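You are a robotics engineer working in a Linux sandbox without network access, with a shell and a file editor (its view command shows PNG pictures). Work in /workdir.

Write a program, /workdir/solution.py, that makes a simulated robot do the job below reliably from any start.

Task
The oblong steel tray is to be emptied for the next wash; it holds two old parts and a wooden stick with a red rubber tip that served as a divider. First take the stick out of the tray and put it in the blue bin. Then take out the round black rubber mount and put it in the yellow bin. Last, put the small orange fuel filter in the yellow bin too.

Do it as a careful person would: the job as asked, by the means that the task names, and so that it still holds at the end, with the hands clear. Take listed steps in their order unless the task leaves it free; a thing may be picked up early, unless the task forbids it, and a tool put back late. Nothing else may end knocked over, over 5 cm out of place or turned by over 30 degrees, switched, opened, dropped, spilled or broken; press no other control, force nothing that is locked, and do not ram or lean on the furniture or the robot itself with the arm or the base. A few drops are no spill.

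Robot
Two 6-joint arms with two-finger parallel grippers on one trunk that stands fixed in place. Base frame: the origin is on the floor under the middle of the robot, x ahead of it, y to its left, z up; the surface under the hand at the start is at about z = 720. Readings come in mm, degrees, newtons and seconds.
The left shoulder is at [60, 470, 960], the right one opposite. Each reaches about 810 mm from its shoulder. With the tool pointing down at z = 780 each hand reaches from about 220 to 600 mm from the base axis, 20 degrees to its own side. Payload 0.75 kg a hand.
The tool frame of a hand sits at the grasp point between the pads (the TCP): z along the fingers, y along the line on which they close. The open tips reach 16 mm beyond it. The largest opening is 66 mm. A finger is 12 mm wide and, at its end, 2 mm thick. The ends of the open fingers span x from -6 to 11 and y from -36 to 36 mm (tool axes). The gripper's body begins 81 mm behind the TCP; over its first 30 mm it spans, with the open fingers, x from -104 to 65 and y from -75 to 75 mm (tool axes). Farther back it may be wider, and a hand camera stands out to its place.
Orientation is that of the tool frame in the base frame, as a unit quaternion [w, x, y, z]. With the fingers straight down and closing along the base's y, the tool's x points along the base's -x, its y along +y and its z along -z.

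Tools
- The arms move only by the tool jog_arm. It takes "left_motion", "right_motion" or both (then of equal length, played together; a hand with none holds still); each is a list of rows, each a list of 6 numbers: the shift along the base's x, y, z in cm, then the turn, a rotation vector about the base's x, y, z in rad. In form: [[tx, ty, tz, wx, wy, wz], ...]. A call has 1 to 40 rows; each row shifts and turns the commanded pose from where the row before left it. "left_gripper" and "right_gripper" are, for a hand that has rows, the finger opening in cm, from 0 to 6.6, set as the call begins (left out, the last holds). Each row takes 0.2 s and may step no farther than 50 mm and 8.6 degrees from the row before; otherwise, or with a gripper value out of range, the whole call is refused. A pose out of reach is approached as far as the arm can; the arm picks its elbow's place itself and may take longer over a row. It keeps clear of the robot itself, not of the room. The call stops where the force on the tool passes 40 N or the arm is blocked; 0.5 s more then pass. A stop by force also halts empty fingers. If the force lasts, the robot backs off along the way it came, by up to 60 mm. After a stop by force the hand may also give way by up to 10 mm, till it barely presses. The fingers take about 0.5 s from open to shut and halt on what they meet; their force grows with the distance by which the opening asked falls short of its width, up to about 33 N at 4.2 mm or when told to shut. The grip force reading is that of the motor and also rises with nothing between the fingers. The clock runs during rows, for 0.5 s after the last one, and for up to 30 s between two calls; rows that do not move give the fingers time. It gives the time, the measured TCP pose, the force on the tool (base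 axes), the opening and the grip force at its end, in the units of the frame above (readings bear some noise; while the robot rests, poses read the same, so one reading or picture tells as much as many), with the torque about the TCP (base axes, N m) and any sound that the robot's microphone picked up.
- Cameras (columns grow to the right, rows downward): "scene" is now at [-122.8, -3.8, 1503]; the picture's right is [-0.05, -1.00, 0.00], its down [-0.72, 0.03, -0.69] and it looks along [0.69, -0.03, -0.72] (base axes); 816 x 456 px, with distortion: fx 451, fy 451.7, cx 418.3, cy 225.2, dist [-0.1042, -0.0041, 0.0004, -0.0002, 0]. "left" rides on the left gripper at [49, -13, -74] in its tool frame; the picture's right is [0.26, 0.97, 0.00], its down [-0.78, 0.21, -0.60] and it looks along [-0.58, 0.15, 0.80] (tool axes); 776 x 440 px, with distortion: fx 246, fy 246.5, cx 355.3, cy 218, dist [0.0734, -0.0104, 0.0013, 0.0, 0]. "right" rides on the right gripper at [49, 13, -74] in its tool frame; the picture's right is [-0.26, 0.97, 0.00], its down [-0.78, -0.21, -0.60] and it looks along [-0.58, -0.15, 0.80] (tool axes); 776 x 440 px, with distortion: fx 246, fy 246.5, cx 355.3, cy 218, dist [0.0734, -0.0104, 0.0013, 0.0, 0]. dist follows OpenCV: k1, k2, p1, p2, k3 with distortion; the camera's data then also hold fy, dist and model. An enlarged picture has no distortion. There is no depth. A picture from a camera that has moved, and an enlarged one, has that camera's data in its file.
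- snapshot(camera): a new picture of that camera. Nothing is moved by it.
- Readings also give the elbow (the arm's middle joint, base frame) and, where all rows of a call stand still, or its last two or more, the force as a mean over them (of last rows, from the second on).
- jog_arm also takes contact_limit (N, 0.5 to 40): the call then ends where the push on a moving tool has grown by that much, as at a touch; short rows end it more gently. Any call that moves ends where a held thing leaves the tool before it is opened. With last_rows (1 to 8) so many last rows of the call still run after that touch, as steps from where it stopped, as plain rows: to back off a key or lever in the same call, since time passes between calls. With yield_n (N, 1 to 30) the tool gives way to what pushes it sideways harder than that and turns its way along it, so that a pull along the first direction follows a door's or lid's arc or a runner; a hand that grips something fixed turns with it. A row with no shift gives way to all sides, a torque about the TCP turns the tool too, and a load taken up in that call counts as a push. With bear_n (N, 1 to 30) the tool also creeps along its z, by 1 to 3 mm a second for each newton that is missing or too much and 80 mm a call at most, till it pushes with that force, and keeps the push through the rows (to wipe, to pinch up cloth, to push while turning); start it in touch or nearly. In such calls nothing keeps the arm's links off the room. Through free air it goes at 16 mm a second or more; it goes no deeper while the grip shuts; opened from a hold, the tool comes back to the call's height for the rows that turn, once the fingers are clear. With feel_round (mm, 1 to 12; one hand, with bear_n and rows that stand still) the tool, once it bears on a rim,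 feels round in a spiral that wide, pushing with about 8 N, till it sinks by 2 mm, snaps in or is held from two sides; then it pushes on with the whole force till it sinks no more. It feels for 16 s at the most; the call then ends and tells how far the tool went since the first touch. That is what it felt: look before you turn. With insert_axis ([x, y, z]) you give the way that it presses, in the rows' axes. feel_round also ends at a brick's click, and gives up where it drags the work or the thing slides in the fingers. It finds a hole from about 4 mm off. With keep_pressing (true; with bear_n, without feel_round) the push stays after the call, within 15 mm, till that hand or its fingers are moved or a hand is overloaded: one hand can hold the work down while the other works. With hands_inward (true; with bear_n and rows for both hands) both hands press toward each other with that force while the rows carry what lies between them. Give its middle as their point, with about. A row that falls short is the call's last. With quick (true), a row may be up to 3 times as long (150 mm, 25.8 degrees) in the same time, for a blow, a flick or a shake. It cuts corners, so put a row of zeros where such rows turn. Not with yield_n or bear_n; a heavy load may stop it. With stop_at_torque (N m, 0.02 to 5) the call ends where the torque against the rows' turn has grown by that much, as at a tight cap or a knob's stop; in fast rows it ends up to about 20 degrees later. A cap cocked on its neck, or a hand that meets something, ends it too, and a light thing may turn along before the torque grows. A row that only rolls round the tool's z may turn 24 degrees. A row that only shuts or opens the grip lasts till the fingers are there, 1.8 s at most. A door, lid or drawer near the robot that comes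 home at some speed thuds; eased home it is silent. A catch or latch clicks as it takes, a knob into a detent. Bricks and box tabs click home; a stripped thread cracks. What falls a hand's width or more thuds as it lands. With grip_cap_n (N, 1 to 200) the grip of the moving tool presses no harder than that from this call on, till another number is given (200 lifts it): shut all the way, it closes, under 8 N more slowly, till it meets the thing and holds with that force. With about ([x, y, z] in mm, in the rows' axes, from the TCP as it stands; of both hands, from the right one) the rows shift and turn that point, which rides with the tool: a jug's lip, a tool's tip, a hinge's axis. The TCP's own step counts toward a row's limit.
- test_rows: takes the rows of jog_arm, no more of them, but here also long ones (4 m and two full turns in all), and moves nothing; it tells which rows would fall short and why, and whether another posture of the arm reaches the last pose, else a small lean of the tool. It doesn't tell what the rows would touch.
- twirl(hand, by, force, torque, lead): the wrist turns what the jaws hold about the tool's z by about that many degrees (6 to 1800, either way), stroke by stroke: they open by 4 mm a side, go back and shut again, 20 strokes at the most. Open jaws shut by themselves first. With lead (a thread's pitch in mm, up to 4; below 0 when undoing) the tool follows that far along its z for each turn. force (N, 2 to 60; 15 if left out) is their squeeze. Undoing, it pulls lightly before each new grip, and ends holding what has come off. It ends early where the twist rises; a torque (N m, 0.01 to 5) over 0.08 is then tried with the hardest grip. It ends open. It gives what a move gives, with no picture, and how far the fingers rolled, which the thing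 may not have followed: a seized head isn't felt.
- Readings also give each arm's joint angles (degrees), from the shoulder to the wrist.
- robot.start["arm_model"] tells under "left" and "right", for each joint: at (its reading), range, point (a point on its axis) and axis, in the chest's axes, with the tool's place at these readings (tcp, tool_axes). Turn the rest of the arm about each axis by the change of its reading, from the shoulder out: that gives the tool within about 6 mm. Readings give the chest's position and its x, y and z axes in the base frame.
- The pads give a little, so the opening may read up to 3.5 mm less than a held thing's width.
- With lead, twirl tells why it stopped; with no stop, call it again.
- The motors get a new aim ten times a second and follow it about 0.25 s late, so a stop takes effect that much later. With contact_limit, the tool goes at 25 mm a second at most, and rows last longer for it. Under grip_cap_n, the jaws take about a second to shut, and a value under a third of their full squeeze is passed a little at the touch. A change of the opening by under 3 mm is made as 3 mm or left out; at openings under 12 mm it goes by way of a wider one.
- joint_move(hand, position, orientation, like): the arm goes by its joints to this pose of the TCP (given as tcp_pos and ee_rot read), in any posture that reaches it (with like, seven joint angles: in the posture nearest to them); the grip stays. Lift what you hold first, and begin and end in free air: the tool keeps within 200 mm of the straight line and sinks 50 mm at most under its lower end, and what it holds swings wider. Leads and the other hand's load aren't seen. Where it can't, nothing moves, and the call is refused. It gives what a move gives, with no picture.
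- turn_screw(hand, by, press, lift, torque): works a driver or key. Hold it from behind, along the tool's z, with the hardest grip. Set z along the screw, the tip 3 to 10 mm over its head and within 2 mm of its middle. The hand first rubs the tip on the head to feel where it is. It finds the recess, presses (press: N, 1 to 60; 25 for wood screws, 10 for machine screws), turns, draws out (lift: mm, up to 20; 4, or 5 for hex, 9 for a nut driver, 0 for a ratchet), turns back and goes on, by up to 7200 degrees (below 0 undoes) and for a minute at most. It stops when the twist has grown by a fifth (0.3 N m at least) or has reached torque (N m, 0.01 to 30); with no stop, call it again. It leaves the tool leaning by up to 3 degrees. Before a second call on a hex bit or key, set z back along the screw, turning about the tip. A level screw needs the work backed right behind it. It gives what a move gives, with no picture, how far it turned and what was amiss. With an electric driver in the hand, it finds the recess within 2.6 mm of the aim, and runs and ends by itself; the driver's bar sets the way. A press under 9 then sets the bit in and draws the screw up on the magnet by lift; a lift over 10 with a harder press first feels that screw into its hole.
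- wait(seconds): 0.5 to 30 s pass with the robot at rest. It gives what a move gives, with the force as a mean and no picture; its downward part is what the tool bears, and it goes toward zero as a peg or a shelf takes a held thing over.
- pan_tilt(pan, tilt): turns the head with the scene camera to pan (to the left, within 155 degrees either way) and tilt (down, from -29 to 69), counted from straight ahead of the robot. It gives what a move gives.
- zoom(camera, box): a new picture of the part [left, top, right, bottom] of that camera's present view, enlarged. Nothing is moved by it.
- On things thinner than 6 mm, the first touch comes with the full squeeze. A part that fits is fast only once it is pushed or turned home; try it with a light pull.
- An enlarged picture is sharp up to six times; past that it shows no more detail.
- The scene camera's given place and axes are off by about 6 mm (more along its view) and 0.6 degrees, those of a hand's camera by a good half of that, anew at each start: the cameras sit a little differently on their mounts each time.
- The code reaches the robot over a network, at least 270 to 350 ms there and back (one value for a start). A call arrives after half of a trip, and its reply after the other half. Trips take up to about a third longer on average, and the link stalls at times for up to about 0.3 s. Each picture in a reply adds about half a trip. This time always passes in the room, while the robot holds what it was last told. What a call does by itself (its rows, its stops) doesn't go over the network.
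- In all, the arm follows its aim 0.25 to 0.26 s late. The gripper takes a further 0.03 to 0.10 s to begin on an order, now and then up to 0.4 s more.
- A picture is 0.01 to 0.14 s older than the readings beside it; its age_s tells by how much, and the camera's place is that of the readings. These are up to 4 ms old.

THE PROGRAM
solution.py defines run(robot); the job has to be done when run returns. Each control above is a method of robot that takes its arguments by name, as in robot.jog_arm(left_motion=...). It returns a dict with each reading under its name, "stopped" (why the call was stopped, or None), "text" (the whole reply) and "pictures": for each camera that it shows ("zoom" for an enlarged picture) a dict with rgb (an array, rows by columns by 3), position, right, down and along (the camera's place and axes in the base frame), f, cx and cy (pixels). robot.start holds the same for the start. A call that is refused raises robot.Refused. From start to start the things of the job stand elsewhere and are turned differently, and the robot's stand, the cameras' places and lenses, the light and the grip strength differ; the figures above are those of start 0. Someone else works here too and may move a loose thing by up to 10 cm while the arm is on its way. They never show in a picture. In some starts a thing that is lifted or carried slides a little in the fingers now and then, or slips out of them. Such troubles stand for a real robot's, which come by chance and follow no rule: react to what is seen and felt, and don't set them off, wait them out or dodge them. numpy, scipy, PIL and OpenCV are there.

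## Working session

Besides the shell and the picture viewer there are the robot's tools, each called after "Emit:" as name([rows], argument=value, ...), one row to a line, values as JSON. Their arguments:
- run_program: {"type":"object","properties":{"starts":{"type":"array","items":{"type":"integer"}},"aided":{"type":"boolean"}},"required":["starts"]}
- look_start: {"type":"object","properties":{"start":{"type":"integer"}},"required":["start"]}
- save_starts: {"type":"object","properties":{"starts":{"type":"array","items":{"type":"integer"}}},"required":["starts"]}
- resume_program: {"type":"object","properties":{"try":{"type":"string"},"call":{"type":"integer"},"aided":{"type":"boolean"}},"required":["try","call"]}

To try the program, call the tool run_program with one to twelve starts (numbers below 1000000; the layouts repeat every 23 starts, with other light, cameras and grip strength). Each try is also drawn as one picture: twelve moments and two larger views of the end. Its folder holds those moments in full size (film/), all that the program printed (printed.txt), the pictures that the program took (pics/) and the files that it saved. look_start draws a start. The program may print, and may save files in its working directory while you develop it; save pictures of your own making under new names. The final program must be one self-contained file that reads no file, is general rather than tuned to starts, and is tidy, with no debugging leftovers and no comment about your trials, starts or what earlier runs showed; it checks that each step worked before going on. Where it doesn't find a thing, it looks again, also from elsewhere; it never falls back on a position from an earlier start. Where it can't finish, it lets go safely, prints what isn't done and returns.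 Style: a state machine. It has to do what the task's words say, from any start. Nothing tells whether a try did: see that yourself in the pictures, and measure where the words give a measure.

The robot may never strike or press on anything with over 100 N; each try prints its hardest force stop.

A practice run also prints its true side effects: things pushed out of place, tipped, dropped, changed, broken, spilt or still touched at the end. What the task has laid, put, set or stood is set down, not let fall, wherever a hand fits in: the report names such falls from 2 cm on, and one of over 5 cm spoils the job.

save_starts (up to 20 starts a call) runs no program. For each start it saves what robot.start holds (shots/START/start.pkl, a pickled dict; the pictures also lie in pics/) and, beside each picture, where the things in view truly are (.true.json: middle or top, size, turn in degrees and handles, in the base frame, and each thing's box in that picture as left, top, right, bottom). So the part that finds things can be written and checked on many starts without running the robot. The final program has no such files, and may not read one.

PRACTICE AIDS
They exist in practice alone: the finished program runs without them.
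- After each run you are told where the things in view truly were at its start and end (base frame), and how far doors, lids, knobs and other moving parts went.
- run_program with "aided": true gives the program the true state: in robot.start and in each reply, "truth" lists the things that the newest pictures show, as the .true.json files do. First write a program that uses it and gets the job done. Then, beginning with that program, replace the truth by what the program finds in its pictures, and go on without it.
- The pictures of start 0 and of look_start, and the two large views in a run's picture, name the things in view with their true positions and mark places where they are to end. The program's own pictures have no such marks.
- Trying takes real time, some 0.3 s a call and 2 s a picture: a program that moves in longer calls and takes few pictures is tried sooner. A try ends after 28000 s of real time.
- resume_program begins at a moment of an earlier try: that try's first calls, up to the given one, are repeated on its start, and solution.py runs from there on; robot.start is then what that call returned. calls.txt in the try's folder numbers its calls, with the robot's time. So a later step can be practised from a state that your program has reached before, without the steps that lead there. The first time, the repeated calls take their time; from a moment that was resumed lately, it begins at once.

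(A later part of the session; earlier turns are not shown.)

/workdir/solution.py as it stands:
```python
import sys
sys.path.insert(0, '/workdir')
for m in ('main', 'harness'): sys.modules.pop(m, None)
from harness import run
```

```bash
cd /workdir && sed -n 800,1192p main.py; cat build.sh
```

```text
        thing, centre, axis = arm.load
        self.opening = min(arm.opening + 16, WIDEST)
        room = vessel.HALF - 20
        low, high = [*-room, -3.5, -0.25, -0.6], [*room, 3.5, 0.25, 0.6]
        if taker:
            low, high = np.hstack([[low, high], Pick.bounds(thing)])

        def rate(settings):
            tcp, axes = self.shape(settings)
            middle, direction = tcp + axes @ centre, axes @ axis
            heading = np.arctan2(direction[:, 1], direction[:, 0])
            rest = thing.resting(np.c_[middle[:, :2], heading], thing.standing)
            fall = np.maximum(middle[:, 2] - rest[0][:, 2], 0)
            cost = hand_cost(arm, relief, tcp, axes, self.opening) + relief.cost(carried(arm.held(), tcp, axes))
            cost += 0.3 * fall + np.maximum(fall - 15, 0) + 0.01 * np.linalg.norm(settings[:, :2], axis=1)
            cost += 0.6 * abs(arm.bearing(tcp, axes)[2] - arm.bearing(*arm.pose)[2])
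            if thing.standing:
                cost += 0.03 * (np.arccos(abs(direction[:, 2]).clip(0, 1)) / DEGREE) ** 2
            return cost + (Pick.rate(taker, thing, relief, settings[:, 5:], *rest) if taker else 0)

        self.settings, self.cost = cheapest(rate, low, high)

    def shape(self, settings):
        """The pose at which the load or a fingertip just meets the floor."""
        origin, frame = self.vessel.frame()
        axes = frame @ hand_axes(*settings.T[2:5])
        points = np.vstack([self.arm.held(), finger_points(self.opening)])
        spot = origin + at_height(settings[..., :2], 0) @ frame.T - axes @ self.arm.load[1]
        return at_height(spot[..., :2], FLOOR - (axes[..., 2, :] @ points.T).min(-1)), axes

    @property
    def pose(self):
        return self.shape(self.settings)


# ---------------------------------------------------------------- the job

HEAD_POSES = [(3, 55), (25, 50), (-20, 50), (3, 40), (3, 67)]
SETBACKS_ALLOWED = 10             # for each thing
HOPELESS = 100                    # cost of a plan that runs the hand into something
FAINT = 0.2                       # how much less than sure a fit may be to be followed up
GLARE = 5                         # the tray's bright rim makes it look this much nearer than it is
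CLEAR_DEPTH = 220                 # the bench is clear this far beyond the middle of the tray


def around(point, distance):
    return point[:2] + np.array([[-distance], [distance]])


class Job:
    """A state machine: each state is a method that returns the next state, or None at the end.

    gauge -> survey -> choose -> approach -> align -> grasp -> carry -> lower -> release -> verify -> survey
    A thing that is not where it should be leads to search, scout and follow_lead, a Setback to recover.
    """

    def __init__(self, robot):
        self.robot = robot
        self.arms = [Arm(robot, "left"), Arm(robot, "right")]
        self.tray, self.bins = Tray(), [Bin("blue"), Bin("yellow")]
        self.vessels = [self.tray, *self.bins]
        self.things = [Stick(self.bins[0]), Mount(self.bins[1]), Filter(self.bins[1])]
        self.to_do = list(self.things)
        self.cast = colour_cast(robot.start["pictures"]["scene"]["rgb"])
        self.head = self.taker = self.pick = self.place = None
        self.eye_shift = np.zeros(3)
        self.setbacks = self.replans = self.relays = self.jams = 0
        self.leads, self.followed = [], []

    def run(self):
        state = self.gauge
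        while state:
            try:
                state = state()
            except (Setback, self.robot.Refused) as setback:
                print(f"{state.__name__}: {setback}")
                self.setbacks += 1
                state = self.recover if self.setbacks <= SETBACKS_ALLOWED else self.give_up

    @property
    def thing(self):
        return self.to_do[0]

    def relief(self):
        others = [thing for thing in self.things if thing is not self.thing and thing.centre is not None]
        return Relief(self.vessels, others, self.tray.pose[0] + CLEAR_DEPTH)

    def surroundings(self, point, distance):
        """The clear part of the bench around a point."""
        return around(point, distance).clip(BENCH[0], [self.tray.pose[0] + CLEAR_DEPTH, BENCH[1, 1]])

    def nearest_arms(self, point):
        return sorted(self.arms, key=lambda arm: np.linalg.norm(arm.shoulder[:2] - point[:2]))

    def park_arms(self):
        for arm in self.arms:
            arm.park()

    # ---- looking

    def head_view(self, picture):
        view = View(picture, self.cast)
        view.eye += self.eye_shift
        return view

    def scene(self):
        return self.head_view(self.robot.snapshot(camera="scene")["pictures"]["scene"])

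    def close_up(self, view, region):
        """An enlarged scene picture of a region of the bench; None if that is out of view."""
        pixels = np.nan_to_num(view.project(lattice(*region.T, [TABLE, TABLE + 60])))
        size = view.rgb.shape[1::-1]
        low, high = pixels.min(0).clip(0, size), pixels.max(0).clip(0, size)
        if not (high - low > 40).all():
            return None
        return self.head_view(self.robot.zoom(camera="scene", box=[int(v) for v in (*low, *high)])["pictures"]["zoom"])

    def turn_head(self, pose):
        if pose != self.head:
            self.robot.pan_tilt(pan=pose[0], tilt=pose[1])
            self.head = pose

    def watch(self, vessels):
        """Find these vessels with the scene camera, turning the head for those it does not show."""
        missing = list(vessels)
        for head in HEAD_POSES:
            self.turn_head(head)
            view = self.scene()
            for vessel in list(missing):
                mark, pose = vessel.find(view)
                if mark > vessel.SURE:
                    vessel.settle(pose)
                    missing.remove(vessel)
            if not missing:
                self.turn_head(HEAD_POSES[0])
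                return view if head == self.head else self.scene()
        raise Setback(f"the {missing[0].name} is not to be seen")

    @staticmethod
    def spot(thing, view, region, lenience=0.0):
        """Look for a thing in a region of a picture; keeps its place and tells whether it was found."""
        mark, centre, axis = thing.find(view, region)
        if mark > thing.SURE - lenience:
            thing.centre, thing.axis = centre, axis
        return mark > thing.SURE - lenience

    def note_lead(self, view, region):
        """Keep the likeliest place of a missing thing in a picture; tells whether that one looks sure."""
        self.leads.append(self.thing.find(view, region, self.followed))
        return self.leads[-1][0] > self.thing.SURE

    def look_at_thing(self, leeway):
        """Find the thing from the hand; the planned grip follows it by up to this distance."""
        thing, view, planned = self.thing, self.arm.look(self.vessels), self.pick.grip.tcp
        distance, lenience = (110, 0) if self.tray.holds(thing.centre) else (leeway, FAINT)
        if not self.spot(thing, view, around(thing.centre, distance), lenience):
            raise Setback(f"the hand does not see the {thing.name}")
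        if np.linalg.norm(self.pick.grip.tcp - planned) > leeway + 15 * bool(lenience):
            raise Setback(f"the {thing.name} is no longer where it was")

    def check_load(self):
        if not self.arm.holding:
            raise Setback(f"the {self.thing.name} has slipped out")

    def check_bin(self, vessel):
        """Make sure that a bin is still where it was, though the arm hides part of it."""
        view = self.scene()
        mark, pose = vessel.find(view)
        if vessel.differs_from(pose) and vessel.rate(view, vessel.pose[None])[0] < max(mark - 0.15, 0.4):
            if mark > 0.8:
                vessel.settle(pose)
            else:
                self.arm.park()
                self.watch([vessel])
            raise Setback(f"the {vessel.name} has been moved")

    # ---- states

    def gauge(self):
        """The scene camera's height is known only roughly: take the one from which the tray has its true size."""
        self.park_arms()
        self.turn_head(HEAD_POSES[0])
        view, fits = self.scene(), []
        eye = view.eye
        for rise in range(-24, 25, 6):
            view.eye = eye + UP * (rise - GLARE)
            fits.append((self.tray.find(view)[0] - 5e-5 * rise ** 2, rise))
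        mark, rise = best_of(fits)
        if mark > Vessel.SURE:
            self.eye_shift = UP * rise
        return self.survey

    def survey(self):
        """With the arms aside, find the vessels and what is still in the tray."""
        self.park_arms()
        if not self.to_do:
            print("Done: the stick is in the blue bin, the mount and the filter are in the yellow bin.")
            return None
        close = self.close_up(self.watch(self.vessels), self.tray.region())
        found = [bool(close) and self.spot(thing, close, self.tray.region()) for thing in self.to_do]
        return self.choose if found[0] else self.search

    def search(self):
        """Look from the head around where the thing was last."""
        if self.thing.centre is None:
            self.thing.centre = at_height(self.tray.pose[:2], FLOOR)
        region = self.surroundings(self.thing.centre, 260)
        close = self.close_up(self.scene(), region)
        return self.follow_lead if close and self.note_lead(close, region) else self.scout

    def scout(self):
        """Look from the hands into and between the vessels, nearest first."""
        last = self.thing.centre[:2]
        low, high = self.surroundings(last, 260) + [[30, 0], [-90, 0]]
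        spots = (last + lattice([0, -120, 120], [0, -130, 130])).clip(low, high)
        spots = np.unique(np.vstack([spots, self.thing.target.pose[:2].clip(low, high)]), axis=0)
        for spot in at_height(spots[np.linalg.norm(spots - last, axis=1).argsort()], TABLE + 220):
            self.arm, other = self.nearest_arms(spot)
            other.park()
            outward = unit((spot - self.arm.shoulder) * [1, 1, 0])
            self.arm.move(spot - 20 * outward, hand_axes(np.arctan2(*outward[1::-1])), within=20)
            if self.note_lead(self.arm.look(self.vessels), self.surroundings(spot, 160)):
                break
        return self.follow_lead

    def follow_lead(self):
        """Go by the best sign of the missing thing; if that comes to nothing, others get their turn."""
        mark, centre, axis = best_of(self.leads)
        self.leads = []
        if mark < self.thing.SURE - FAINT * (not self.thing.target.holds(centre)):
            raise Setback(f"the {self.thing.name} is nowhere to be seen")
        self.thing.centre, self.thing.axis = centre, axis
        self.followed.append(centre)
        return self.choose

    def choose(self):
        """Use the arm on the bin's side; where it cannot get at the thing, the other one brings it nearer."""
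        if self.thing.target.holds(self.thing.centre):
            print(f"The {self.thing.name} is in the {self.thing.target.name}.")
            self.thing.target.contents += (self.thing,)
            self.to_do.pop(0)
            self.setbacks, self.relays, self.followed = 0, 0, []
            return self.survey
        near, far = self.nearest_arms(self.thing.target.pose)
        relief = self.relief()
        direct, other = Pick(near, self.thing, relief), Pick(far, self.thing, relief)
        detour = 14 + 25 * self.relays ** 2
        self.pick, self.taker = (direct, None) if direct.cost < other.cost + detour else (other, near)
        if self.pick.cost > HOPELESS:
            raise Setback(f"no hand gets at the {self.thing.name}")
        self.arm, self.replans = self.pick.arm, 0
        (far if self.arm is near else near).park()
        return self.approach

    def approach(self):
        """Hover over the thing and see from the hand whether the planned grip holds good."""
        arm = self.arm
        tcp, axes, opening = self.pick.grip[:3]
        arm.rise()
        arm.move(arm.raised(tcp + 25 * axes[:, 0] - 130 * axes[:, 2], axes), axes, speed=40, within=15)
        if abs(arm.opening - opening) > 3:
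            arm.set_fingers(opening)
        self.look_at_thing(25)
        return self.align if self.pick.holds_good(self.relief()) else self.replan

    def align(self):
        """Come down to just over the thing, correcting by the hand camera."""
        arm = self.arm
        top = self.thing.surface(self.thing.centre, self.thing.axis)[:, 2].max()
        for gap in (55, 16, 16, 16, 16):
            tcp, axes = self.pick.grip[:2]
            arm.move(arm.raised(tcp, axes, top + gap), axes, speed=15, within=3 if gap < 20 else 8)
            self.look_at_thing(15)
            if not self.pick.holds_good(self.relief()):
                return self.replan
            miss = (self.pick.grip.tcp - arm.pose[0]) * [1, 1, 0]
            if gap < 20 and abs(miss @ axes[:, 1]) < 2.5 and np.linalg.norm(miss) < 7:
                break
        return self.grasp

    def replan(self):
        """Seen from near by, the grip would scrape something: find another."""
        self.pick = Pick(self.arm, self.thing, self.relief())
        self.replans += 1
        if self.pick.cost > HOPELESS or self.replans > 3:
            raise Setback(f"no grip on the {self.thing.name} holds good")
        return self.approach

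    def grasp(self):
        arm, thing, grip = self.arm, self.thing, self.pick.grip
        arm.stroke(grip.tcp + UP * 8, grip.axes, 8)
        arm.touch_down(grip.tcp - UP * (5 if thing.slim else 0), grip.axes)
        if arm.pose[0][2] > grip.tcp[2] + 10:
            raise Setback(f"the fingers do not get down around the {thing.name}")
        arm.set_fingers(0)
        if abs(arm.opening + 2 - grip.width) > 5:
            raise Setback(f"the fingers have shut to {arm.opening:.0f} mm, not on the {thing.name}")
        tcp, axes = arm.pose
        squared = [0, 1, 0] if grip.endwise else [1, 0, 1]
        self.jams = 0
        arm.load = thing, (thing.centre - tcp) @ axes * [1, 0, 1], unit(thing.axis @ axes * squared)
        return self.carry

    def carry(self):
        """Lift the load and bring it over its place."""
        arm = self.arm
        arm.rise()
        self.check_load()
        self.place = Place(arm, self.tray if self.taker else self.thing.target, self.relief(), self.taker)
        if self.place.cost > HOPELESS * (2 if self.taker else 1):
            self.watch([self.place.vessel])
            raise Setback(f"there is no way into the {self.place.vessel.name}")
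        tcp, axes = self.place.pose
        arm.move(arm.raised(tcp, axes), axes, speed=25, within=10)
        return self.lower

    def lower(self):
        """Go down in stages, making sure before each that the load is held and the vessel has not been moved."""
        arm, vessel = self.arm, self.place.vessel
        for level in (TABLE + vessel.HEIGHT + 12, FLOOR + 60, FLOOR + 14):
            tcp, axes = self.place.pose
            if arm.raised(tcp, axes, level)[2] > arm.pose[0][2] - 8:
                continue
            self.check_load()
            if vessel in self.bins:
                self.check_bin(vessel)
            arm.look(self.vessels)
            tcp, axes = self.place.pose
            if np.linalg.norm((tcp - arm.pose[0])[:2]) > 10:
                arm.move(np.r_[tcp[:2], arm.pose[0][2]], axes, speed=15, within=8)
            arm.move(arm.raised(tcp, axes, level), axes, speed=12, within=8)
        arm.touch_down(tcp - UP * 10, axes)
        self.check_load()
        if arm.pose[0][2] > tcp[2] + (15 if vessel in self.bins else 30):
            raise Setback(f"the {self.thing.name} does not get down into the {vessel.name}")
        return self.release

    def release(self):
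        arm, thing = self.arm, self.thing
        tcp, axes = arm.pose
        thing.centre = tcp + axes @ arm.load[1]
        arm.set_fingers(self.place.opening)
        arm.stroke(tcp + UP * 45, axes, 10)
        arm.rise()
        self.relays += bool(self.taker)
        return self.survey if self.taker else self.verify

    def verify(self):
        """See from the hand where the thing has come to lie."""
        arm, thing = self.arm, self.thing
        arm.set_fingers(WIDEST)
        tcp, axes = arm.pose
        heading = np.arctan2(-axes[1, 0], -axes[0, 0])
        arm.move(at_height(thing.centre[:2], HOVER + 40) + 20 * hand_axes(heading)[:, 0], hand_axes(heading), within=20)
        return self.choose if self.spot(thing, arm.look(self.vessels), thing.target.region()) else self.scout

    def recover(self):
        """Back off upward and start over. A load that keeps jamming goes back to the tray for a new grip."""
        arm = self.arm
        arm.jog(np.zeros((3, 6)))
        if arm.holding:
            self.jams += 1
            if self.jams > 1:
                self.taker = self.taker or arm
            return self.carry
        if arm.load:
            self.thing.centre = at_height(arm.pose[0][:2], FLOOR + self.thing.radius)
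        if arm.squeezing:
            arm.set_fingers(arm.opening + 12)
        arm.rise()
        return self.survey

    def give_up(self):
        """Set down in the tray whatever is held, clear the hands and tell what is left."""
        arm = self.arm
        try:
            if arm.holding:
                arm.rise()
                tcp, axes = Place(arm, self.tray, self.relief()).pose
                arm.move(arm.raised(tcp, axes), axes)
                arm.move(tcp + UP * 20, axes, speed=12)
                arm.touch_down(tcp - UP * 10, axes)
            arm.set_fingers(arm.opening + 16)
            arm.park()
        except (Setback, self.robot.Refused) as setback:
            print(f"give_up: {setback}")
        for thing in self.to_do:
            print(f"Not done: the {thing.name} is not in the {thing.target.name}.")


def run(robot):
    Job(robot).run()
#!/bin/sh
cd /workdir && cat src/*.py > main.py
```

View /workdir/runs/017_start242865/ov/077_lower_scene.jpg

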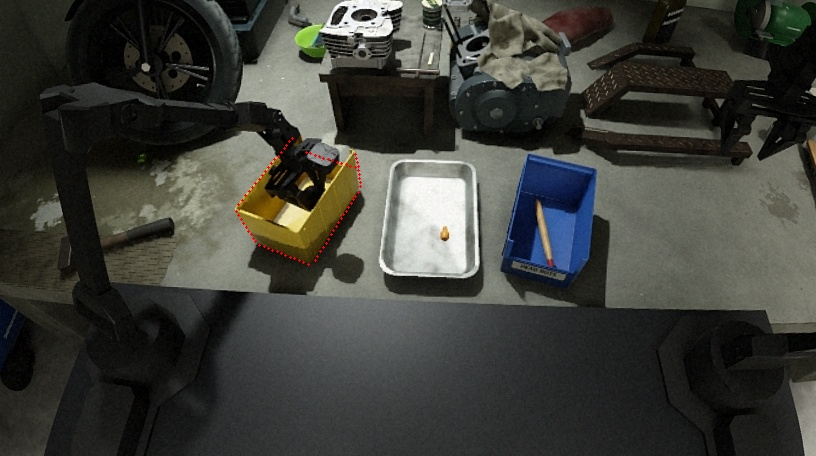

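```bash
cd /workdir && printf '\n\n' >> src/b_see.py && ./build.sh && cp main.py solution.py && python -m pyflakes solution.py; python -c "import ast;ast.parse(open('solution.py').read())"; grep -n -B4 -A2 "the arms$" solution.py; awk 'length>120' solution.py | wc -l; grep -n "import\|open(" solution.py; python -c "print([(s,s%23) for s in range(15,23)])"
```

```text
412-    def edges(self, view, points, normals):
413-        return view.contrast(self.layer, points, normals, [1.2, 2.5, 5], 0.7)
414-
415-
416:# ---------------------------------------------------------------- the arms
417-
418-WIDEST = 66.0
0
7:from collections import namedtuple
8:from functools import partial
10:import cv2
11:import numpy as np
12:from scipy.spatial.transform import Rotation
[(15, 15), (16, 16), (17, 17), (18, 18), (19, 19), (20, 20), (21, 21), (22, 22)]
python3.13: No module named pyflakes
```

Emit:
run_program(starts=[15,16,17,18,19,20,21,22,110731,211472,672807,193281])

```text
start 15: the program ran to its end; ended at 353 s after 169 calls; force stops 0; side effects: none; picture: runs/018_start15/film.png
truly, at the start (base frame, mm): lapping stick middle [467.0, 134.0, 733.0], turned -90.0 degrees; parts bin middle [417.0, -137.0, 782.0], turned -126.0 degrees; rubber engine mount middle [471.0, 71.0, 744.0], turned -90.0 degrees; parts bin middle [329.0, 391.0, 782.0], turned 56.0 degrees; orange fuel filter middle [387.0, 79.0, 733.0], turned -90.0 degrees; steel wash tray middle [420.0, 110.0, 741.0], turned -90.0 degrees
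truly, at the end (base frame, mm): lapping stick middle [412.0, -168.0, 733.0], turned 73.0 degrees; parts bin middle [417.0, -137.0, 783.0], turned -126.0 degrees; rubber engine mount middle [315.0, 369.0, 744.0], turned -138.0 degrees; parts bin middle [329.0, 391.0, 782.0], turned 56.0 degrees; orange fuel filter middle [389.0, 379.0, 734.0], turned -51.0 degrees
The stick is in the blue bin.
The rubber mount is in the yellow bin.
The fuel filter is in the yellow bin.
Done: the stick is in the blue bin, the mount and the filter are in the yellow bin.

start 16: the program ran to its end; ended at 378 s after 177 calls; force stops 0; side effects: none; picture: runs/018_start16/film.png
truly, at the start (base frame, mm): lapping stick middle [467.0, 134.0, 733.0], turned -90.0 degrees; parts bin middle [483.0, -136.0, 782.0], turned 15.0 degrees; rubber engine mount middle [471.0, 71.0, 744.0], turned -90.0 degrees; parts bin middle [514.0, 370.0, 782.0], turned 143.0 degrees; orange fuel filter middle [387.0, 79.0, 733.0], turned -90.0 degrees; steel wash tray middle [420.0, 110.0, 741.0], turned -90.0 degrees; T-handle scraper middle [782.0, 149.0, 914.0], turned 177.0 degrees; cylinder head middle [800.0, 283.0, 960.0], turned -90.0 degrees; small rag middle [748.0, -154.0, 898.0], its own corners [[687.0, -123.0, 891.0], [709.0, -197.0, 877.0], [809.0, -184.0, 909.0], [790.0, -105.0, 901.0]], 79% lying open; narrow oily rag middle [767.0, -54.0, 901.0], its own corners [[691.0, -65.0, 887.0], [762.0, -131.0, 896.0], [837.0, -47.0, 921.0], [763.0, 19.0, 916.0]], 76% lying open
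truly, at the end (base frame, mm): lapping stick middle [514.0, -146.0, 733.0], turned -5.0 degrees; parts bin middle [483.0, -136.0, 783.0], turned 15.0 degrees; rubber engine mount middle [531.0, 359.0, 744.0], turned -60.0 degrees; parts bin middle [517.0, 369.0, 782.0], turned 143.0 degrees; orange fuel filter middle [518.0, 429.0, 734.0], turned -143.0 degrees
truly, parts that move: scooter wheel turns from 0 (shut) to 360 (open) degrees: 0 at the start, 0 to 0 on the way, 0 at the end
The stick is in the blue bin.
The rubber mount is in the yellow bin.
The fuel filter is in the yellow bin.
Done: the stick is in the blue bin, the mount and the filter are in the yellow bin.

start 17: the program ran to its end; ended at 373 s after 177 calls; force stops 0; side effects: none; picture: runs/018_start17/film.png
truly, at the start (base frame, mm): lapping stick middle [467.0, 84.0, 733.0], turned -90.0 degrees; parts bin middle [400.0, -274.0, 782.0], turned 18.0 degrees; rubber engine mount middle [471.0, 21.0, 744.0], turned -90.0 degrees; parts bin middle [470.0, 336.0, 782.0], turned 108.0 degrees; orange fuel filter middle [387.0, 29.0, 733.0], turned -90.0 degrees; steel wash tray middle [420.0, 60.0, 741.0], turned -90.0 degrees; T-handle scraper middle [782.0, 99.0, 914.0], turned 177.0 degrees; cylinder head middle [800.0, 233.0, 960.0], turned -90.0 degrees; cream-handled pick middle [785.0, 73.0, 913.0], turned -6.0 degrees; split pin middle [677.0, 155.0, 721.0], turned -152.0 degrees; small rag middle [748.0, -203.0, 898.0], its own corners [[687.0, -173.0, 891.0], [709.0, -247.0, 877.0], [809.0, -234.0, 909.0], [790.0, -155.0, 901.0]], 79% lying open; narrow oily rag middle [767.0, -104.0, 901.0], its own corners [[691.0, -115.0, 887.0], [762.0, -181.0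, 896.0], [837.0, -97.0, 921.0], [763.0, -31.0, 916.0]], 76% lying open
truly, at the end (base frame, mm): lapping stick middle [390.0, -280.0, 733.0], turned 35.0 degrees; parts bin middle [400.0, -274.0, 783.0], turned 18.0 degrees; rubber engine mount middle [492.0, 314.0, 744.0], turned -83.0 degrees; parts bin middle [470.0, 336.0, 782.0], turned 108.0 degrees; orange fuel filter middle [522.0, 380.0, 734.0], turned 9.0 degrees
truly, parts that move: scooter wheel turns from 0 (shut) to 360 (open) degrees: 0 at the start, 0 to 0 on the way, 0 at the end
The stick is in the blue bin.
The rubber mount is in the yellow bin.
The fuel filter is in the yellow bin.
Done: the stick is in the blue bin, the mount and the filter are in the yellow bin.

start 18: the program ran to its end; ended at 355 s after 168 calls; force stops 0; side effects: none; picture: runs/018_start18/film.png
truly, at the start (base frame, mm): lapping stick middle [417.0, 134.0, 733.0], turned -90.0 degrees; parts bin middle [405.0, -139.0, 782.0], turned -18.0 degrees; rubber engine mount middle [421.0, 71.0, 744.0], turned -90.0 degrees; parts bin middle [320.0, 449.0, 782.0], turned -92.0 degrees; orange fuel filter middle [337.0, 79.0, 733.0], turned -90.0 degrees; steel wash tray middle [370.0, 110.0, 741.0], turned -90.0 degrees; T-handle scraper middle [732.0, 149.0, 914.0], turned 177.0 degrees; cylinder head middle [750.0, 283.0, 960.0], turned -90.0 degrees; cream-handled pick middle [735.0, 123.0, 913.0], turned -6.0 degrees; narrow oily rag middle [717.0, -54.0, 901.0], its own corners [[641.0, -65.0, 887.0], [712.0, -131.0, 896.0], [787.0, -47.0, 921.0], [713.0, 19.0, 916.0]], 76% lying open; small rag middle [698.0, -154.0, 898.0], its own corners [[637.0, -123.0, 891.0], [659.0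, -197.0, 877.0], [759.0, -184.0, 909.0], [740.0, -105.0, 901.0]], 79% lying open
truly, at the end (base frame, mm): lapping stick middle [417.0, -142.0, 733.0], turned -32.0 degrees; parts bin middle [405.0, -139.0, 783.0], turned -18.0 degrees; rubber engine mount middle [312.0, 427.0, 744.0], turned -98.0 degrees; parts bin middle [320.0, 449.0, 783.0], turned -92.0 degrees; orange fuel filter middle [324.0, 480.0, 734.0], turned -6.0 degrees
The stick is in the blue bin.
The rubber mount is in the yellow bin.
The fuel filter is in the yellow bin.
Done: the stick is in the blue bin, the mount and the filter are in the yellow bin.

start 19: the program ran to its end; ended at 360 s after 170 calls; force stops 0; side effects: none; picture: runs/018_start19/film.png
truly, at the start (base frame, mm): lapping stick middle [517.0, 84.0, 733.0], turned -90.0 degrees; parts bin middle [377.0, -191.0, 782.0], turned -120.0 degrees; rubber engine mount middle [521.0, 21.0, 744.0], turned -90.0 degrees; parts bin middle [390.0, 324.0, 782.0], turned -104.0 degrees; orange fuel filter middle [437.0, 29.0, 733.0], turned -90.0 degrees; steel wash tray middle [470.0, 60.0, 741.0], turned -90.0 degrees
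truly, at the end (base frame, mm): lapping stick middle [390.0, -179.0, 733.0], turned -102.0 degrees; parts bin middle [377.0, -191.0, 783.0], turned -120.0 degrees; rubber engine mount middle [371.0, 297.0, 744.0], turned -129.0 degrees; parts bin middle [390.0, 324.0, 782.0], turned -104.0 degrees; orange fuel filter middle [377.0, 362.0, 734.0], turned -5.0 degrees
The stick is in the blue bin.
The rubber mount is in the yellow bin.
The fuel filter is in the yellow bin.
Done: the stick is in the blue bin, the mount and the filter are in the yellow bin.

start 20: the program ran to its end; ended at 376 s after 177 calls; force stops 0; side effects: none; picture: runs/018_start20/film.png
truly, at the start (base frame, mm): lapping stick middle [517.0, 134.0, 733.0], turned -90.0 degrees; parts bin middle [356.0, -149.0, 782.0], turned 77.0 degrees; rubber engine mount middle [521.0, 71.0, 744.0], turned -90.0 degrees; parts bin middle [382.0, 392.0, 782.0], turned 117.0 degrees; orange fuel filter middle [437.0, 79.0, 733.0], turned -90.0 degrees; steel wash tray middle [470.0, 110.0, 741.0], turned -90.0 degrees
truly, at the end (base frame, mm): lapping stick middle [361.0, -134.0, 733.0], turned 56.0 degrees; parts bin middle [356.0, -149.0, 783.0], turned 77.0 degrees; rubber engine mount middle [384.0, 367.0, 744.0], turned -87.0 degrees; parts bin middle [382.0, 392.0, 782.0], turned 117.0 degrees; orange fuel filter middle [419.0, 442.0, 734.0], turned 22.0 degrees
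The stick is in the blue bin.
The rubber mount is in the yellow bin.
The fuel filter is in the yellow bin.
Done: the stick is in the blue bin, the mount and the filter are in the yellow bin.

start 21: the program ran to its end; ended at 418 s after 193 calls; force stops 0; side effects: none; picture: runs/018_start21/film.png
truly, at the start (base frame, mm): lapping stick middle [467.0, 84.0, 733.0], turned -90.0 degrees; parts bin middle [350.0, -139.0, 782.0], turned -92.0 degrees; rubber engine mount middle [471.0, 21.0, 744.0], turned -90.0 degrees; parts bin middle [346.0, 303.0, 782.0], turned -11.0 degrees; orange fuel filter middle [387.0, 29.0, 733.0], turned -90.0 degrees; steel wash tray middle [420.0, 60.0, 741.0], turned -90.0 degrees; T-handle scraper middle [782.0, 99.0, 914.0], turned 177.0 degrees; small rag middle [748.0, -204.0, 898.0], its own corners [[687.0, -173.0, 891.0], [709.0, -247.0, 877.0], [809.0, -234.0, 909.0], [790.0, -155.0, 901.0]], 79% lying open; narrow oily rag middle [767.0, -104.0, 901.0], its own corners [[691.0, -115.0, 887.0], [762.0, -181.0, 896.0], [837.0, -97.0, 921.0], [763.0, -31.0, 916.0]], 76% lying open
truly, at the end (base frame, mm): lapping stick middle [342.0, -167.0, 733.0], turned -106.0 degrees; parts bin middle [350.0, -138.0, 783.0], turned -92.0 degrees; rubber engine mount middle [369.0, 264.0, 744.0], turned -139.0 degrees; parts bin middle [346.0, 299.0, 782.0], turned -10.0 degrees; orange fuel filter middle [299.0, 254.0, 733.0], turned 81.0 degrees
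The stick is in the blue bin.
carry: the left arm stopped in row 10 (left hand): the held thing left the tool; the commanded pose is now the measured one
The rubber mount is in the yellow bin.
The fuel filter is in the yellow bin.
Done: the stick is in the blue bin, the mount and the filter are in the yellow bin.

start 22: the program ran to its end; ended at 303 s after 136 calls; force stops 0; side effects: none; picture: runs/018_start22/film.png
truly, at the start (base frame, mm): lapping stick middle [417.0, 84.0, 733.0], turned -90.0 degrees; parts bin middle [418.0, -227.0, 782.0], turned 141.0 degrees; rubber engine mount middle [421.0, 21.0, 744.0], turned -90.0 degrees; parts bin middle [319.0, 371.0, 782.0], turned -1.0 degrees; orange fuel filter middle [337.0, 29.0, 733.0], turned -90.0 degrees; steel wash tray middle [370.0, 60.0, 741.0], turned -90.0 degrees; T-handle scraper middle [732.0, 99.0, 914.0], turned 177.0 degrees; cylinder head middle [750.0, 233.0, 960.0], turned -90.0 degrees; cream-handled pick middle [735.0, 73.0, 913.0], turned -6.0 degrees; split pin middle [627.0, 155.0, 721.0], turned -152.0 degrees
truly, at the end (base frame, mm): lapping stick middle [456.0, -262.0, 733.0], turned 130.0 degrees; parts bin middle [418.0, -227.0, 783.0], turned 141.0 degrees; rubber engine mount middle [347.0, 362.0, 744.0], turned -19.0 degrees; parts bin middle [321.0, 370.0, 782.0], turned -1.0 degrees; orange fuel filter middle [293.0, 309.0, 733.0], turned 90.0 degrees
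The stick is in the blue bin.
The rubber mount is in the yellow bin.
The fuel filter is in the yellow bin.
Done: the stick is in the blue bin, the mount and the filter are in the yellow bin.

start 110731: the program ran to its end; ended at 406 s after 183 calls; force stops 0; side effects: none; picture: runs/018_start110731/film.png
truly, at the start (base frame, mm): lapping stick middle [517.0, 134.0, 733.0], turned -90.0 degrees; parts bin middle [476.0, -246.0, 782.0], turned 2.0 degrees; rubber engine mount middle [521.0, 71.0, 744.0], turned -90.0 degrees; parts bin middle [443.0, 330.0, 782.0], turned 85.0 degrees; orange fuel filter middle [437.0, 79.0, 733.0], turned -90.0 degrees; steel wash tray middle [470.0, 110.0, 741.0], turned -90.0 degrees
truly, at the end (base frame, mm): lapping stick middle [493.0, -256.0, 733.0], turned 162.0 degrees; parts bin middle [476.0, -246.0, 783.0], turned 2.0 degrees; rubber engine mount middle [454.0, 352.0, 744.0], turned -17.0 degrees; parts bin middle [443.0, 330.0, 782.0], turned 85.0 degrees; orange fuel filter middle [492.0, 301.0, 734.0], turned -170.0 degrees
The stick is in the blue bin.
align: the hand does not see the rubber mount
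The rubber mount is in the yellow bin.
The fuel filter is in the yellow bin.
Done: the stick is in the blue bin, the mount and the filter are in the yellow bin.

start 211472: the program ran to its end; ended at 386 s after 172 calls; force stops 0; side effects: none; picture: runs/018_start211472/film.png
truly, at the start (base frame, mm): lapping stick middle [467.0, 84.0, 733.0], turned -90.0 degrees; parts bin middle [351.0, -266.0, 782.0], turned -157.0 degrees; rubber engine mount middle [471.0, 21.0, 744.0], turned -90.0 degrees; parts bin middle [425.0, 409.0, 782.0], turned -63.0 degrees; orange fuel filter middle [387.0, 29.0, 733.0], turned -90.0 degrees; steel wash tray middle [420.0, 60.0, 741.0], turned -90.0 degrees
truly, at the end (base frame, mm): lapping stick middle [355.0, -247.0, 733.0], turned 43.0 degrees; parts bin middle [351.0, -266.0, 783.0], turned -157.0 degrees; rubber engine mount middle [421.0, 376.0, 744.0], turned -73.0 degrees; parts bin middle [426.0, 409.0, 782.0], turned -63.0 degrees; orange fuel filter middle [356.0, 407.0, 734.0], turned 43.0 degrees
The stick is in the blue bin.
The rubber mount is in the yellow bin.
The fuel filter is in the yellow bin.
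Done: the stick is in the blue bin, the mount and the filter are in the yellow bin.

start 672807: the program ran to its end; ended at 367 s after 174 calls; force stops 0; side effects: none; picture: runs/018_start672807/film.png
truly, at the start (base frame, mm): lapping stick middle [467.0, 84.0, 733.0], turned -90.0 degrees; parts bin middle [474.0, -204.0, 782.0], turned -69.0 degrees; rubber engine mount middle [471.0, 21.0, 744.0], turned -90.0 degrees; parts bin middle [367.0, 312.0, 782.0], turned -103.0 degrees; orange fuel filter middle [387.0, 29.0, 733.0], turned -90.0 degrees; steel wash tray middle [420.0, 60.0, 741.0], turned -90.0 degrees; T-handle scraper middle [782.0, 99.0, 914.0], turned 177.0 degrees; cylinder head middle [800.0, 233.0, 960.0], turned -90.0 degrees
truly, at the end (base frame, mm): lapping stick middle [470.0, -212.0, 733.0], turned -83.0 degrees; parts bin middle [474.0, -204.0, 783.0], turned -69.0 degrees; rubber engine mount middle [324.0, 292.0, 744.0], turned -114.0 degrees; parts bin middle [367.0, 312.0, 782.0], turned -103.0 degrees; orange fuel filter middle [380.0, 334.0, 734.0], turned -29.0 degrees
The stick is in the blue bin.
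The rubber mount is in the yellow bin.
The fuel filter is in the yellow bin.
Done: the stick is in the blue bin, the mount and the filter are in the yellow bin.

start 193281: the program ran to its end; ended at 290 s after 136 calls; force stops 0; side effects: none; picture: runs/018_start193281/film.png
truly, at the start (base frame, mm): lapping stick middle [417.0, 84.0, 733.0], turned -90.0 degrees; parts bin middle [399.0, -187.0, 782.0], turned 32.0 degrees; rubber engine mount middle [421.0, 21.0, 744.0], turned -90.0 degrees; parts bin middle [422.0, 300.0, 782.0], turned 12.0 degrees; orange fuel filter middle [337.0, 29.0, 733.0], turned -90.0 degrees; steel wash tray middle [370.0, 60.0, 741.0], turned -90.0 degrees; small rag middle [698.0, -203.0, 898.0], its own corners [[637.0, -173.0, 891.0], [659.0, -247.0, 877.0], [759.0, -234.0, 909.0], [740.0, -155.0, 901.0]], 79% lying open; T-handle scraper middle [732.0, 99.0, 914.0], turned 177.0 degrees; narrow oily rag middle [717.0, -104.0, 901.0], its own corners [[641.0, -115.0, 887.0], [712.0, -181.0, 896.0], [787.0, -97.0, 921.0], [713.0, -31.0, 916.0]], 76% lying open; cream-handled pick middle [735.0, 73.0, 913.0], turned -6.0 degrees; cylinder head middle [750.0, 233.0, 960.0], turned -90.0 degrees
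truly, at the end (base frame, mm): lapping stick middle [411.0, -184.0, 733.0], turned 16.0 degrees; parts bin middle [399.0, -187.0, 783.0], turned 31.0 degrees; rubber engine mount middle [451.0, 308.0, 744.0], turned -6.0 degrees; parts bin middle [423.0, 299.0, 782.0], turned 12.0 degrees; orange fuel filter middle [407.0, 246.0, 734.0], turned 111.0 degrees
The stick is in the blue bin.
The rubber mount is in the yellow bin.
The fuel filter is in the yellow bin.
Done: the stick is in the blue bin, the mount and the filter are in the yellow bin.
```

```bash
cd /workdir && ls runs/018_start21 runs/018_start21/film; cat runs/018_start21/printed.txt; sed -n 60,150p runs/018_start21/calls.txt | cut -c1-200
```

```text
runs/018_start21:
calls.txt
film
film.png
pics
printed.txt
solution.py

runs/018_start21/film:
00_0s.png
01_30s.png
02_58s.png
03_91s.png
04_116s.png
05_151s.png
06_173s.png
07_215s.png
08_265s.png
09_316s.png
10_375s.png
11_418s.png
The stick is in the blue bin.
carry: the left arm stopped in row 10 (left hand): the held thing left the tool; the commanded pose is now the measured one
The rubber mount is in the yellow bin.
The fuel filter is in the yellow bin.
Done: the stick is in the blue bin, the mount and the filter are in the yellow bin.
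60 136.8 s jog_arm
61 138.2 s jog_arm
62 139.5 s jog_arm
63 141.3 s jog_arm
64 145.2 s jog_arm
65 146.5 s jog_arm
66 151.0 s jog_arm
67 152.2 s jog_arm
68 152.6 s snapshot
69 154.2 s snapshot
70 157.1 s jog_arm
71 157.4 s snapshot
72 159.1 s snapshot
73 162.9 s jog_arm
74 163.3 s snapshot
75 165.1 s snapshot
76 168.4 s jog_arm
77 169.9 s jog_arm
78 171.3 s jog_arm
79 172.8 s jog_arm
80 174.2 s jog_arm
81 175.7 s jog_arm
82 177.1 s jog_arm
83 178.6 s jog_arm
84 180.1 s jog_arm
85 181.6 s jog_arm
86 183.0 s jog_arm
87 184.5 s jog_arm
88 186.1 s jog_arm
89 187.4 s jog_arm
90 189.3 s jog_arm
91 191.7 s jog_arm
92 194.2 s jog_arm
93 196.0 s jog_arm
94 197.7 s jog_arm
95 198.0 s snapshot
96 203.1 s jog_arm
97 203.4 s snapshot
98 207.7 s zoom
99 213.8 s jog_arm
100 215.0 s jog_arm
101 217.0 s jog_arm
102 217.4 s snapshot
103 222.1 s jog_arm
104 222.4 s snapshot
105 226.0 s jog_arm
106 226.4 s snapshot
107 230.8 s jog_arm
108 232.7 s jog_arm
109 235.9 s jog_arm
110 237.3 s jog_arm
111 240.0 s jog_arm
112 241.7 s jog_arm
113 246.6 s jog_arm
114 247.8 s jog_arm
115 248.2 s snapshot
116 252.5 s zoom
117 258.1 s jog_arm
118 260.6 s jog_arm
119 261.0 s snapshot
120 265.1 s jog_arm
121 265.5 s snapshot
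122 269.1 s jog_arm
123 269.5 s snapshot
124 273.7 s jog_arm
125 275.6 s jog_arm
126 277.2 s jog_arm
127 279.1 s jog_arm
128 282.5 s jog_arm
129 287.0 s jog_arm
130 288.5 s jog_arm
131 288.8 s snapshot
132 290.6 s snapshot
133 293.2 s jog_arm
134 293.6 s snapshot
135 295.4 s snapshot
136 299.4 s jog_arm
137 299.7 s snapshot
138 301.5 s snapshot
139 304.9 s jog_arm
140 306.4 s jog_arm
141 307.8 s jog_arm
142 309.2 s jog_arm
143 310.7 s jog_arm
144 312.0 s jog_arm
145 313.6 s jog_arm
146 316.0 s jog_arm
147 318.8 s jog_arm
148 320.5 s jog_arm
149 322.1 s jog_arm
150 322.4 s snapshot
```

View /workdir/runs/018_start21/film.png

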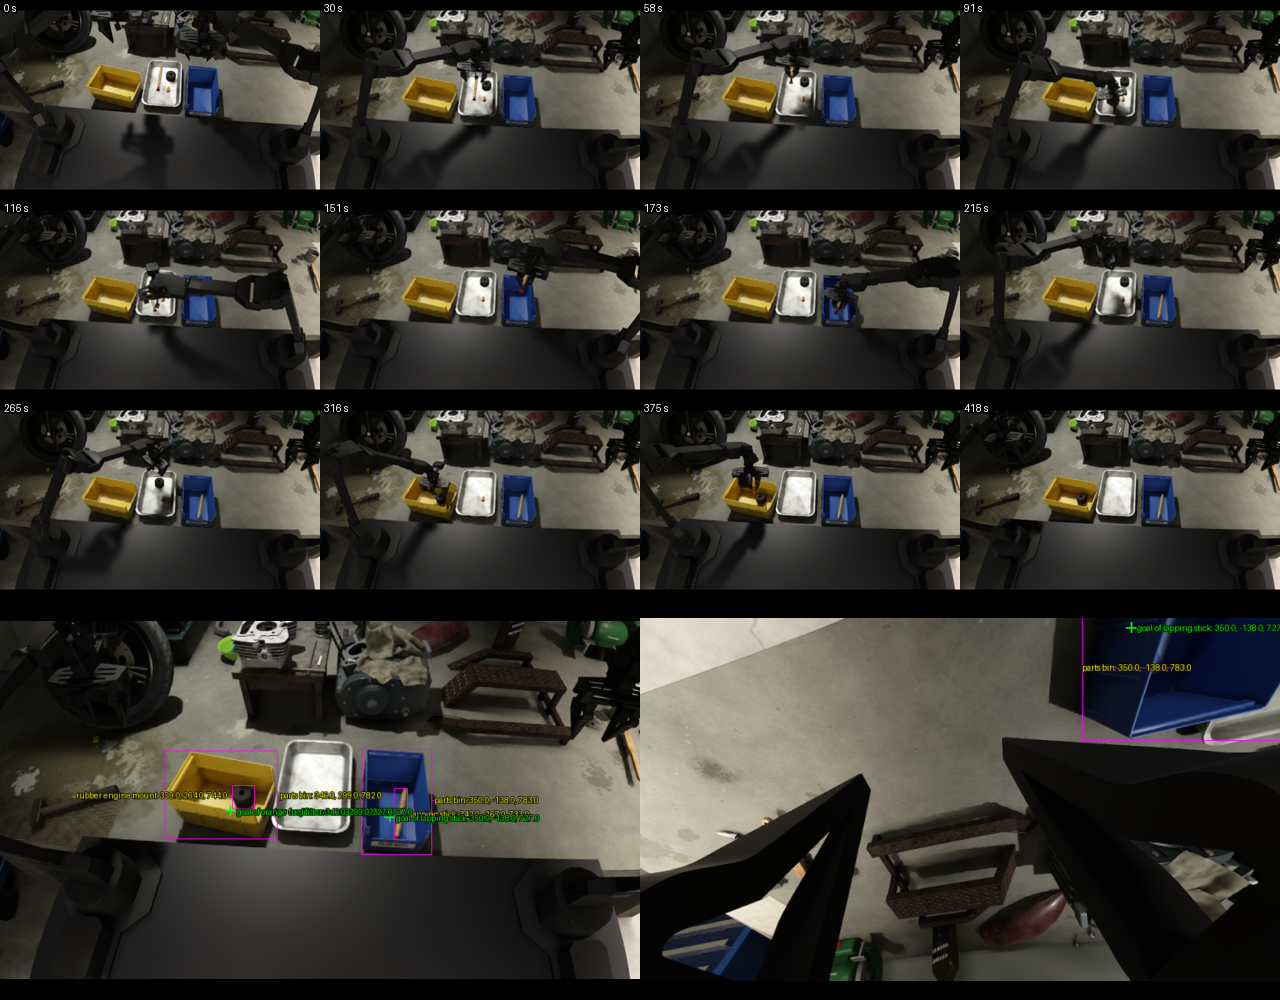

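```bash
cd /workdir && ls runs/018_start21/pics | grep png | tr '\n' ' '; cat mont.py | head -30
```

```text
000_left.png 000_right.png 000_scene.png 005_scene.png 006_scene.png 007_zoom.png 012_left.png 015_left.png 017_left.png 031_left.png 035_left.png 060_scene.png 061_zoom.png 066_right.png 069_right.png 071_right.png 086_scene.png 087_right.png 089_scene.png 090_right.png 092_scene.png 093_right.png 116_right.png 118_scene.png 119_zoom.png 124_left.png 126_left.png 128_left.png 139_scene.png 140_zoom.png 143_left.png 146_left.png 148_left.png 157_scene.png 158_left.png 160_scene.png 161_left.png 163_scene.png 164_left.png 177_left.png 179_scene.png 180_zoom.png 184_left.png 186_left.png 190_left.png 202_scene.png 203_left.png 205_scene.png 206_left.png 208_scene.png 209_left.png 222_left.png import sys,cv2,numpy as np
def mont(out,ims,cols=2,w=None,gamma=1.0,labels=None):
    ims=[cv2.imread(i) if isinstance(i,str) else i for i in ims]
    if w: ims=[cv2.resize(i,(w,int(i.shape[0]*w/i.shape[1])),interpolation=cv2.INTER_AREA) for i in ims]
    H=max(i.shape[0] for i in ims);W=max(i.shape[1] for i in ims)
    rows=(len(ims)+cols-1)//cols
    m=np.zeros((rows*H,cols*W,3),np.uint8)
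    for k,i in enumerate(ims):
        if gamma!=1: i=(255*(i/255.)**gamma).astype(np.uint8)
        i=np.ascontiguousarray(i)
        if labels: cv2.putText(i,labels[k],(4,14),0,0.45,(0,255,255),1)
        m[k//cols*H:k//cols*H+i.shape[0],k%cols*W:k%cols*W+i.shape[1]]=i
    cv2.imwrite(out,m)
if __name__=='__main__':
    import argparse,os
    a=argparse.ArgumentParser();a.add_argument('f',nargs='+');a.add_argument('-c',type=int,default=2);a.add_argument('-w',type=int);a.add_argument('-g',type=float,default=1);a.add_argument('-o',default='v/m.png')
    a=a.parse_args(); mont(a.o,a.f,a.c,a.w,a.g,[f.split('/')[-3][-9:]+' '+os.path.basename(f)[:-4] if f.count('/')>1 else f for f in a.f])
```

```bash
cd /workdir && cat > chk018.py <<'E'
import numpy as np
# start: blue(x,y,a), stick(x,y,z,a), yellow(x,y,a), mount(x,y,z), filter(x,y,z)
R={15:((417,-137,-126),(412,-168,733,73),(329,391,56),(315,369,744),(389,379,734)),
16:((483,-136,15),(514,-146,733,-5),(517,369,143),(531,359,744),(518,429,734)),
17:((400,-274,18),(390,-280,733,35),(470,336,108),(492,314,744),(522,380,734)),
18:((405,-139,-18),(417,-142,733,-32),(320,449,-92),(312,427,744),(324,480,734)),
19:((377,-191,-120),(390,-179,733,-102),(390,324,-104),(371,297,744),(377,362,734)),
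20:((356,-149,77),(361,-134,733,56),(382,392,117),(384,367,744),(419,442,734)),
21:((350,-138,-92),(342,-167,733,-106),(346,299,-10),(369,264,744),(299,254,733)),
22:((418,-227,141),(456,-262,733,130),(321,370,-1),(347,362,744),(293,309,733)),
110731:((476,-246,2),(493,-256,733,162),(443,330,85),(454,352,744),(492,301,734)),
211472:((351,-266,-157),(355,-247,733,43),(426,409,-63),(421,376,744),(356,407,734)),
672807:((474,-204,-69),(470,-212,733,-83),(367,312,-103),(324,292,744),(380,334,734)),
193281:((399,-187,31),(411,-184,733,16),(423,299,12),(451,308,744),(407,246,734))}
def loc(b,p):
    a=np.radians(b[2]); d=np.subtract(p[:2],b[:2]); return np.array([d[0]*np.cos(a)+d[1]*np.sin(a),-d[0]*np.sin(a)+d[1]*np.cos(a)]).round()
for k,(b,s,y,m,f) in R.items():
    L=[loc(b,s),loc(y,m),loc(y,f)]
    print(k,L,all((abs(l)<[71,113]).all() for l in L))
E
python chk018.py
```

```text
15 [array([28., 14.]), array([-26.,  -1.]), array([ 24., -56.])] True
16 [array([ 27., -18.]), array([-17.,  -0.]), array([ 35., -49.])] True
17 [array([-11.,  -3.]), array([-28., -14.]), array([ 26., -63.])] True
18 [array([12.,  1.]), array([22., -7.]), array([-31.,   3.])] True
19 [array([-17.,   5.]), array([ 31., -12.]), array([-34., -22.])] True
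20 [array([16., -1.]), array([-23.,  10.]), array([ 28., -56.])] True
21 [array([29., -7.]), array([ 29., -30.]), array([-38., -52.])] True
22 [array([-52.,   3.]), array([26., -8.]), array([-27., -61.])] True
110731 [array([ 17., -11.]), array([23., -9.]), array([-25., -51.])] True
211472 [array([-11., -16.]), array([ 27., -19.]), array([-30., -63.])] True
672807 [array([ 6., -7.]), array([ 29., -37.]), array([-24.,   8.])] True
193281 [array([12., -4.]), array([29.,  3.]), array([-27., -49.])] True
```

```bash
cd /workdir && p=runs/018_start21/pics; python mont.py $p/119_zoom.png $p/128_left.png $p/140_zoom.png $p/148_left.png $p/139_scene.png $p/222_left.png -c 2 -w 700
```

```text
(no output)
```

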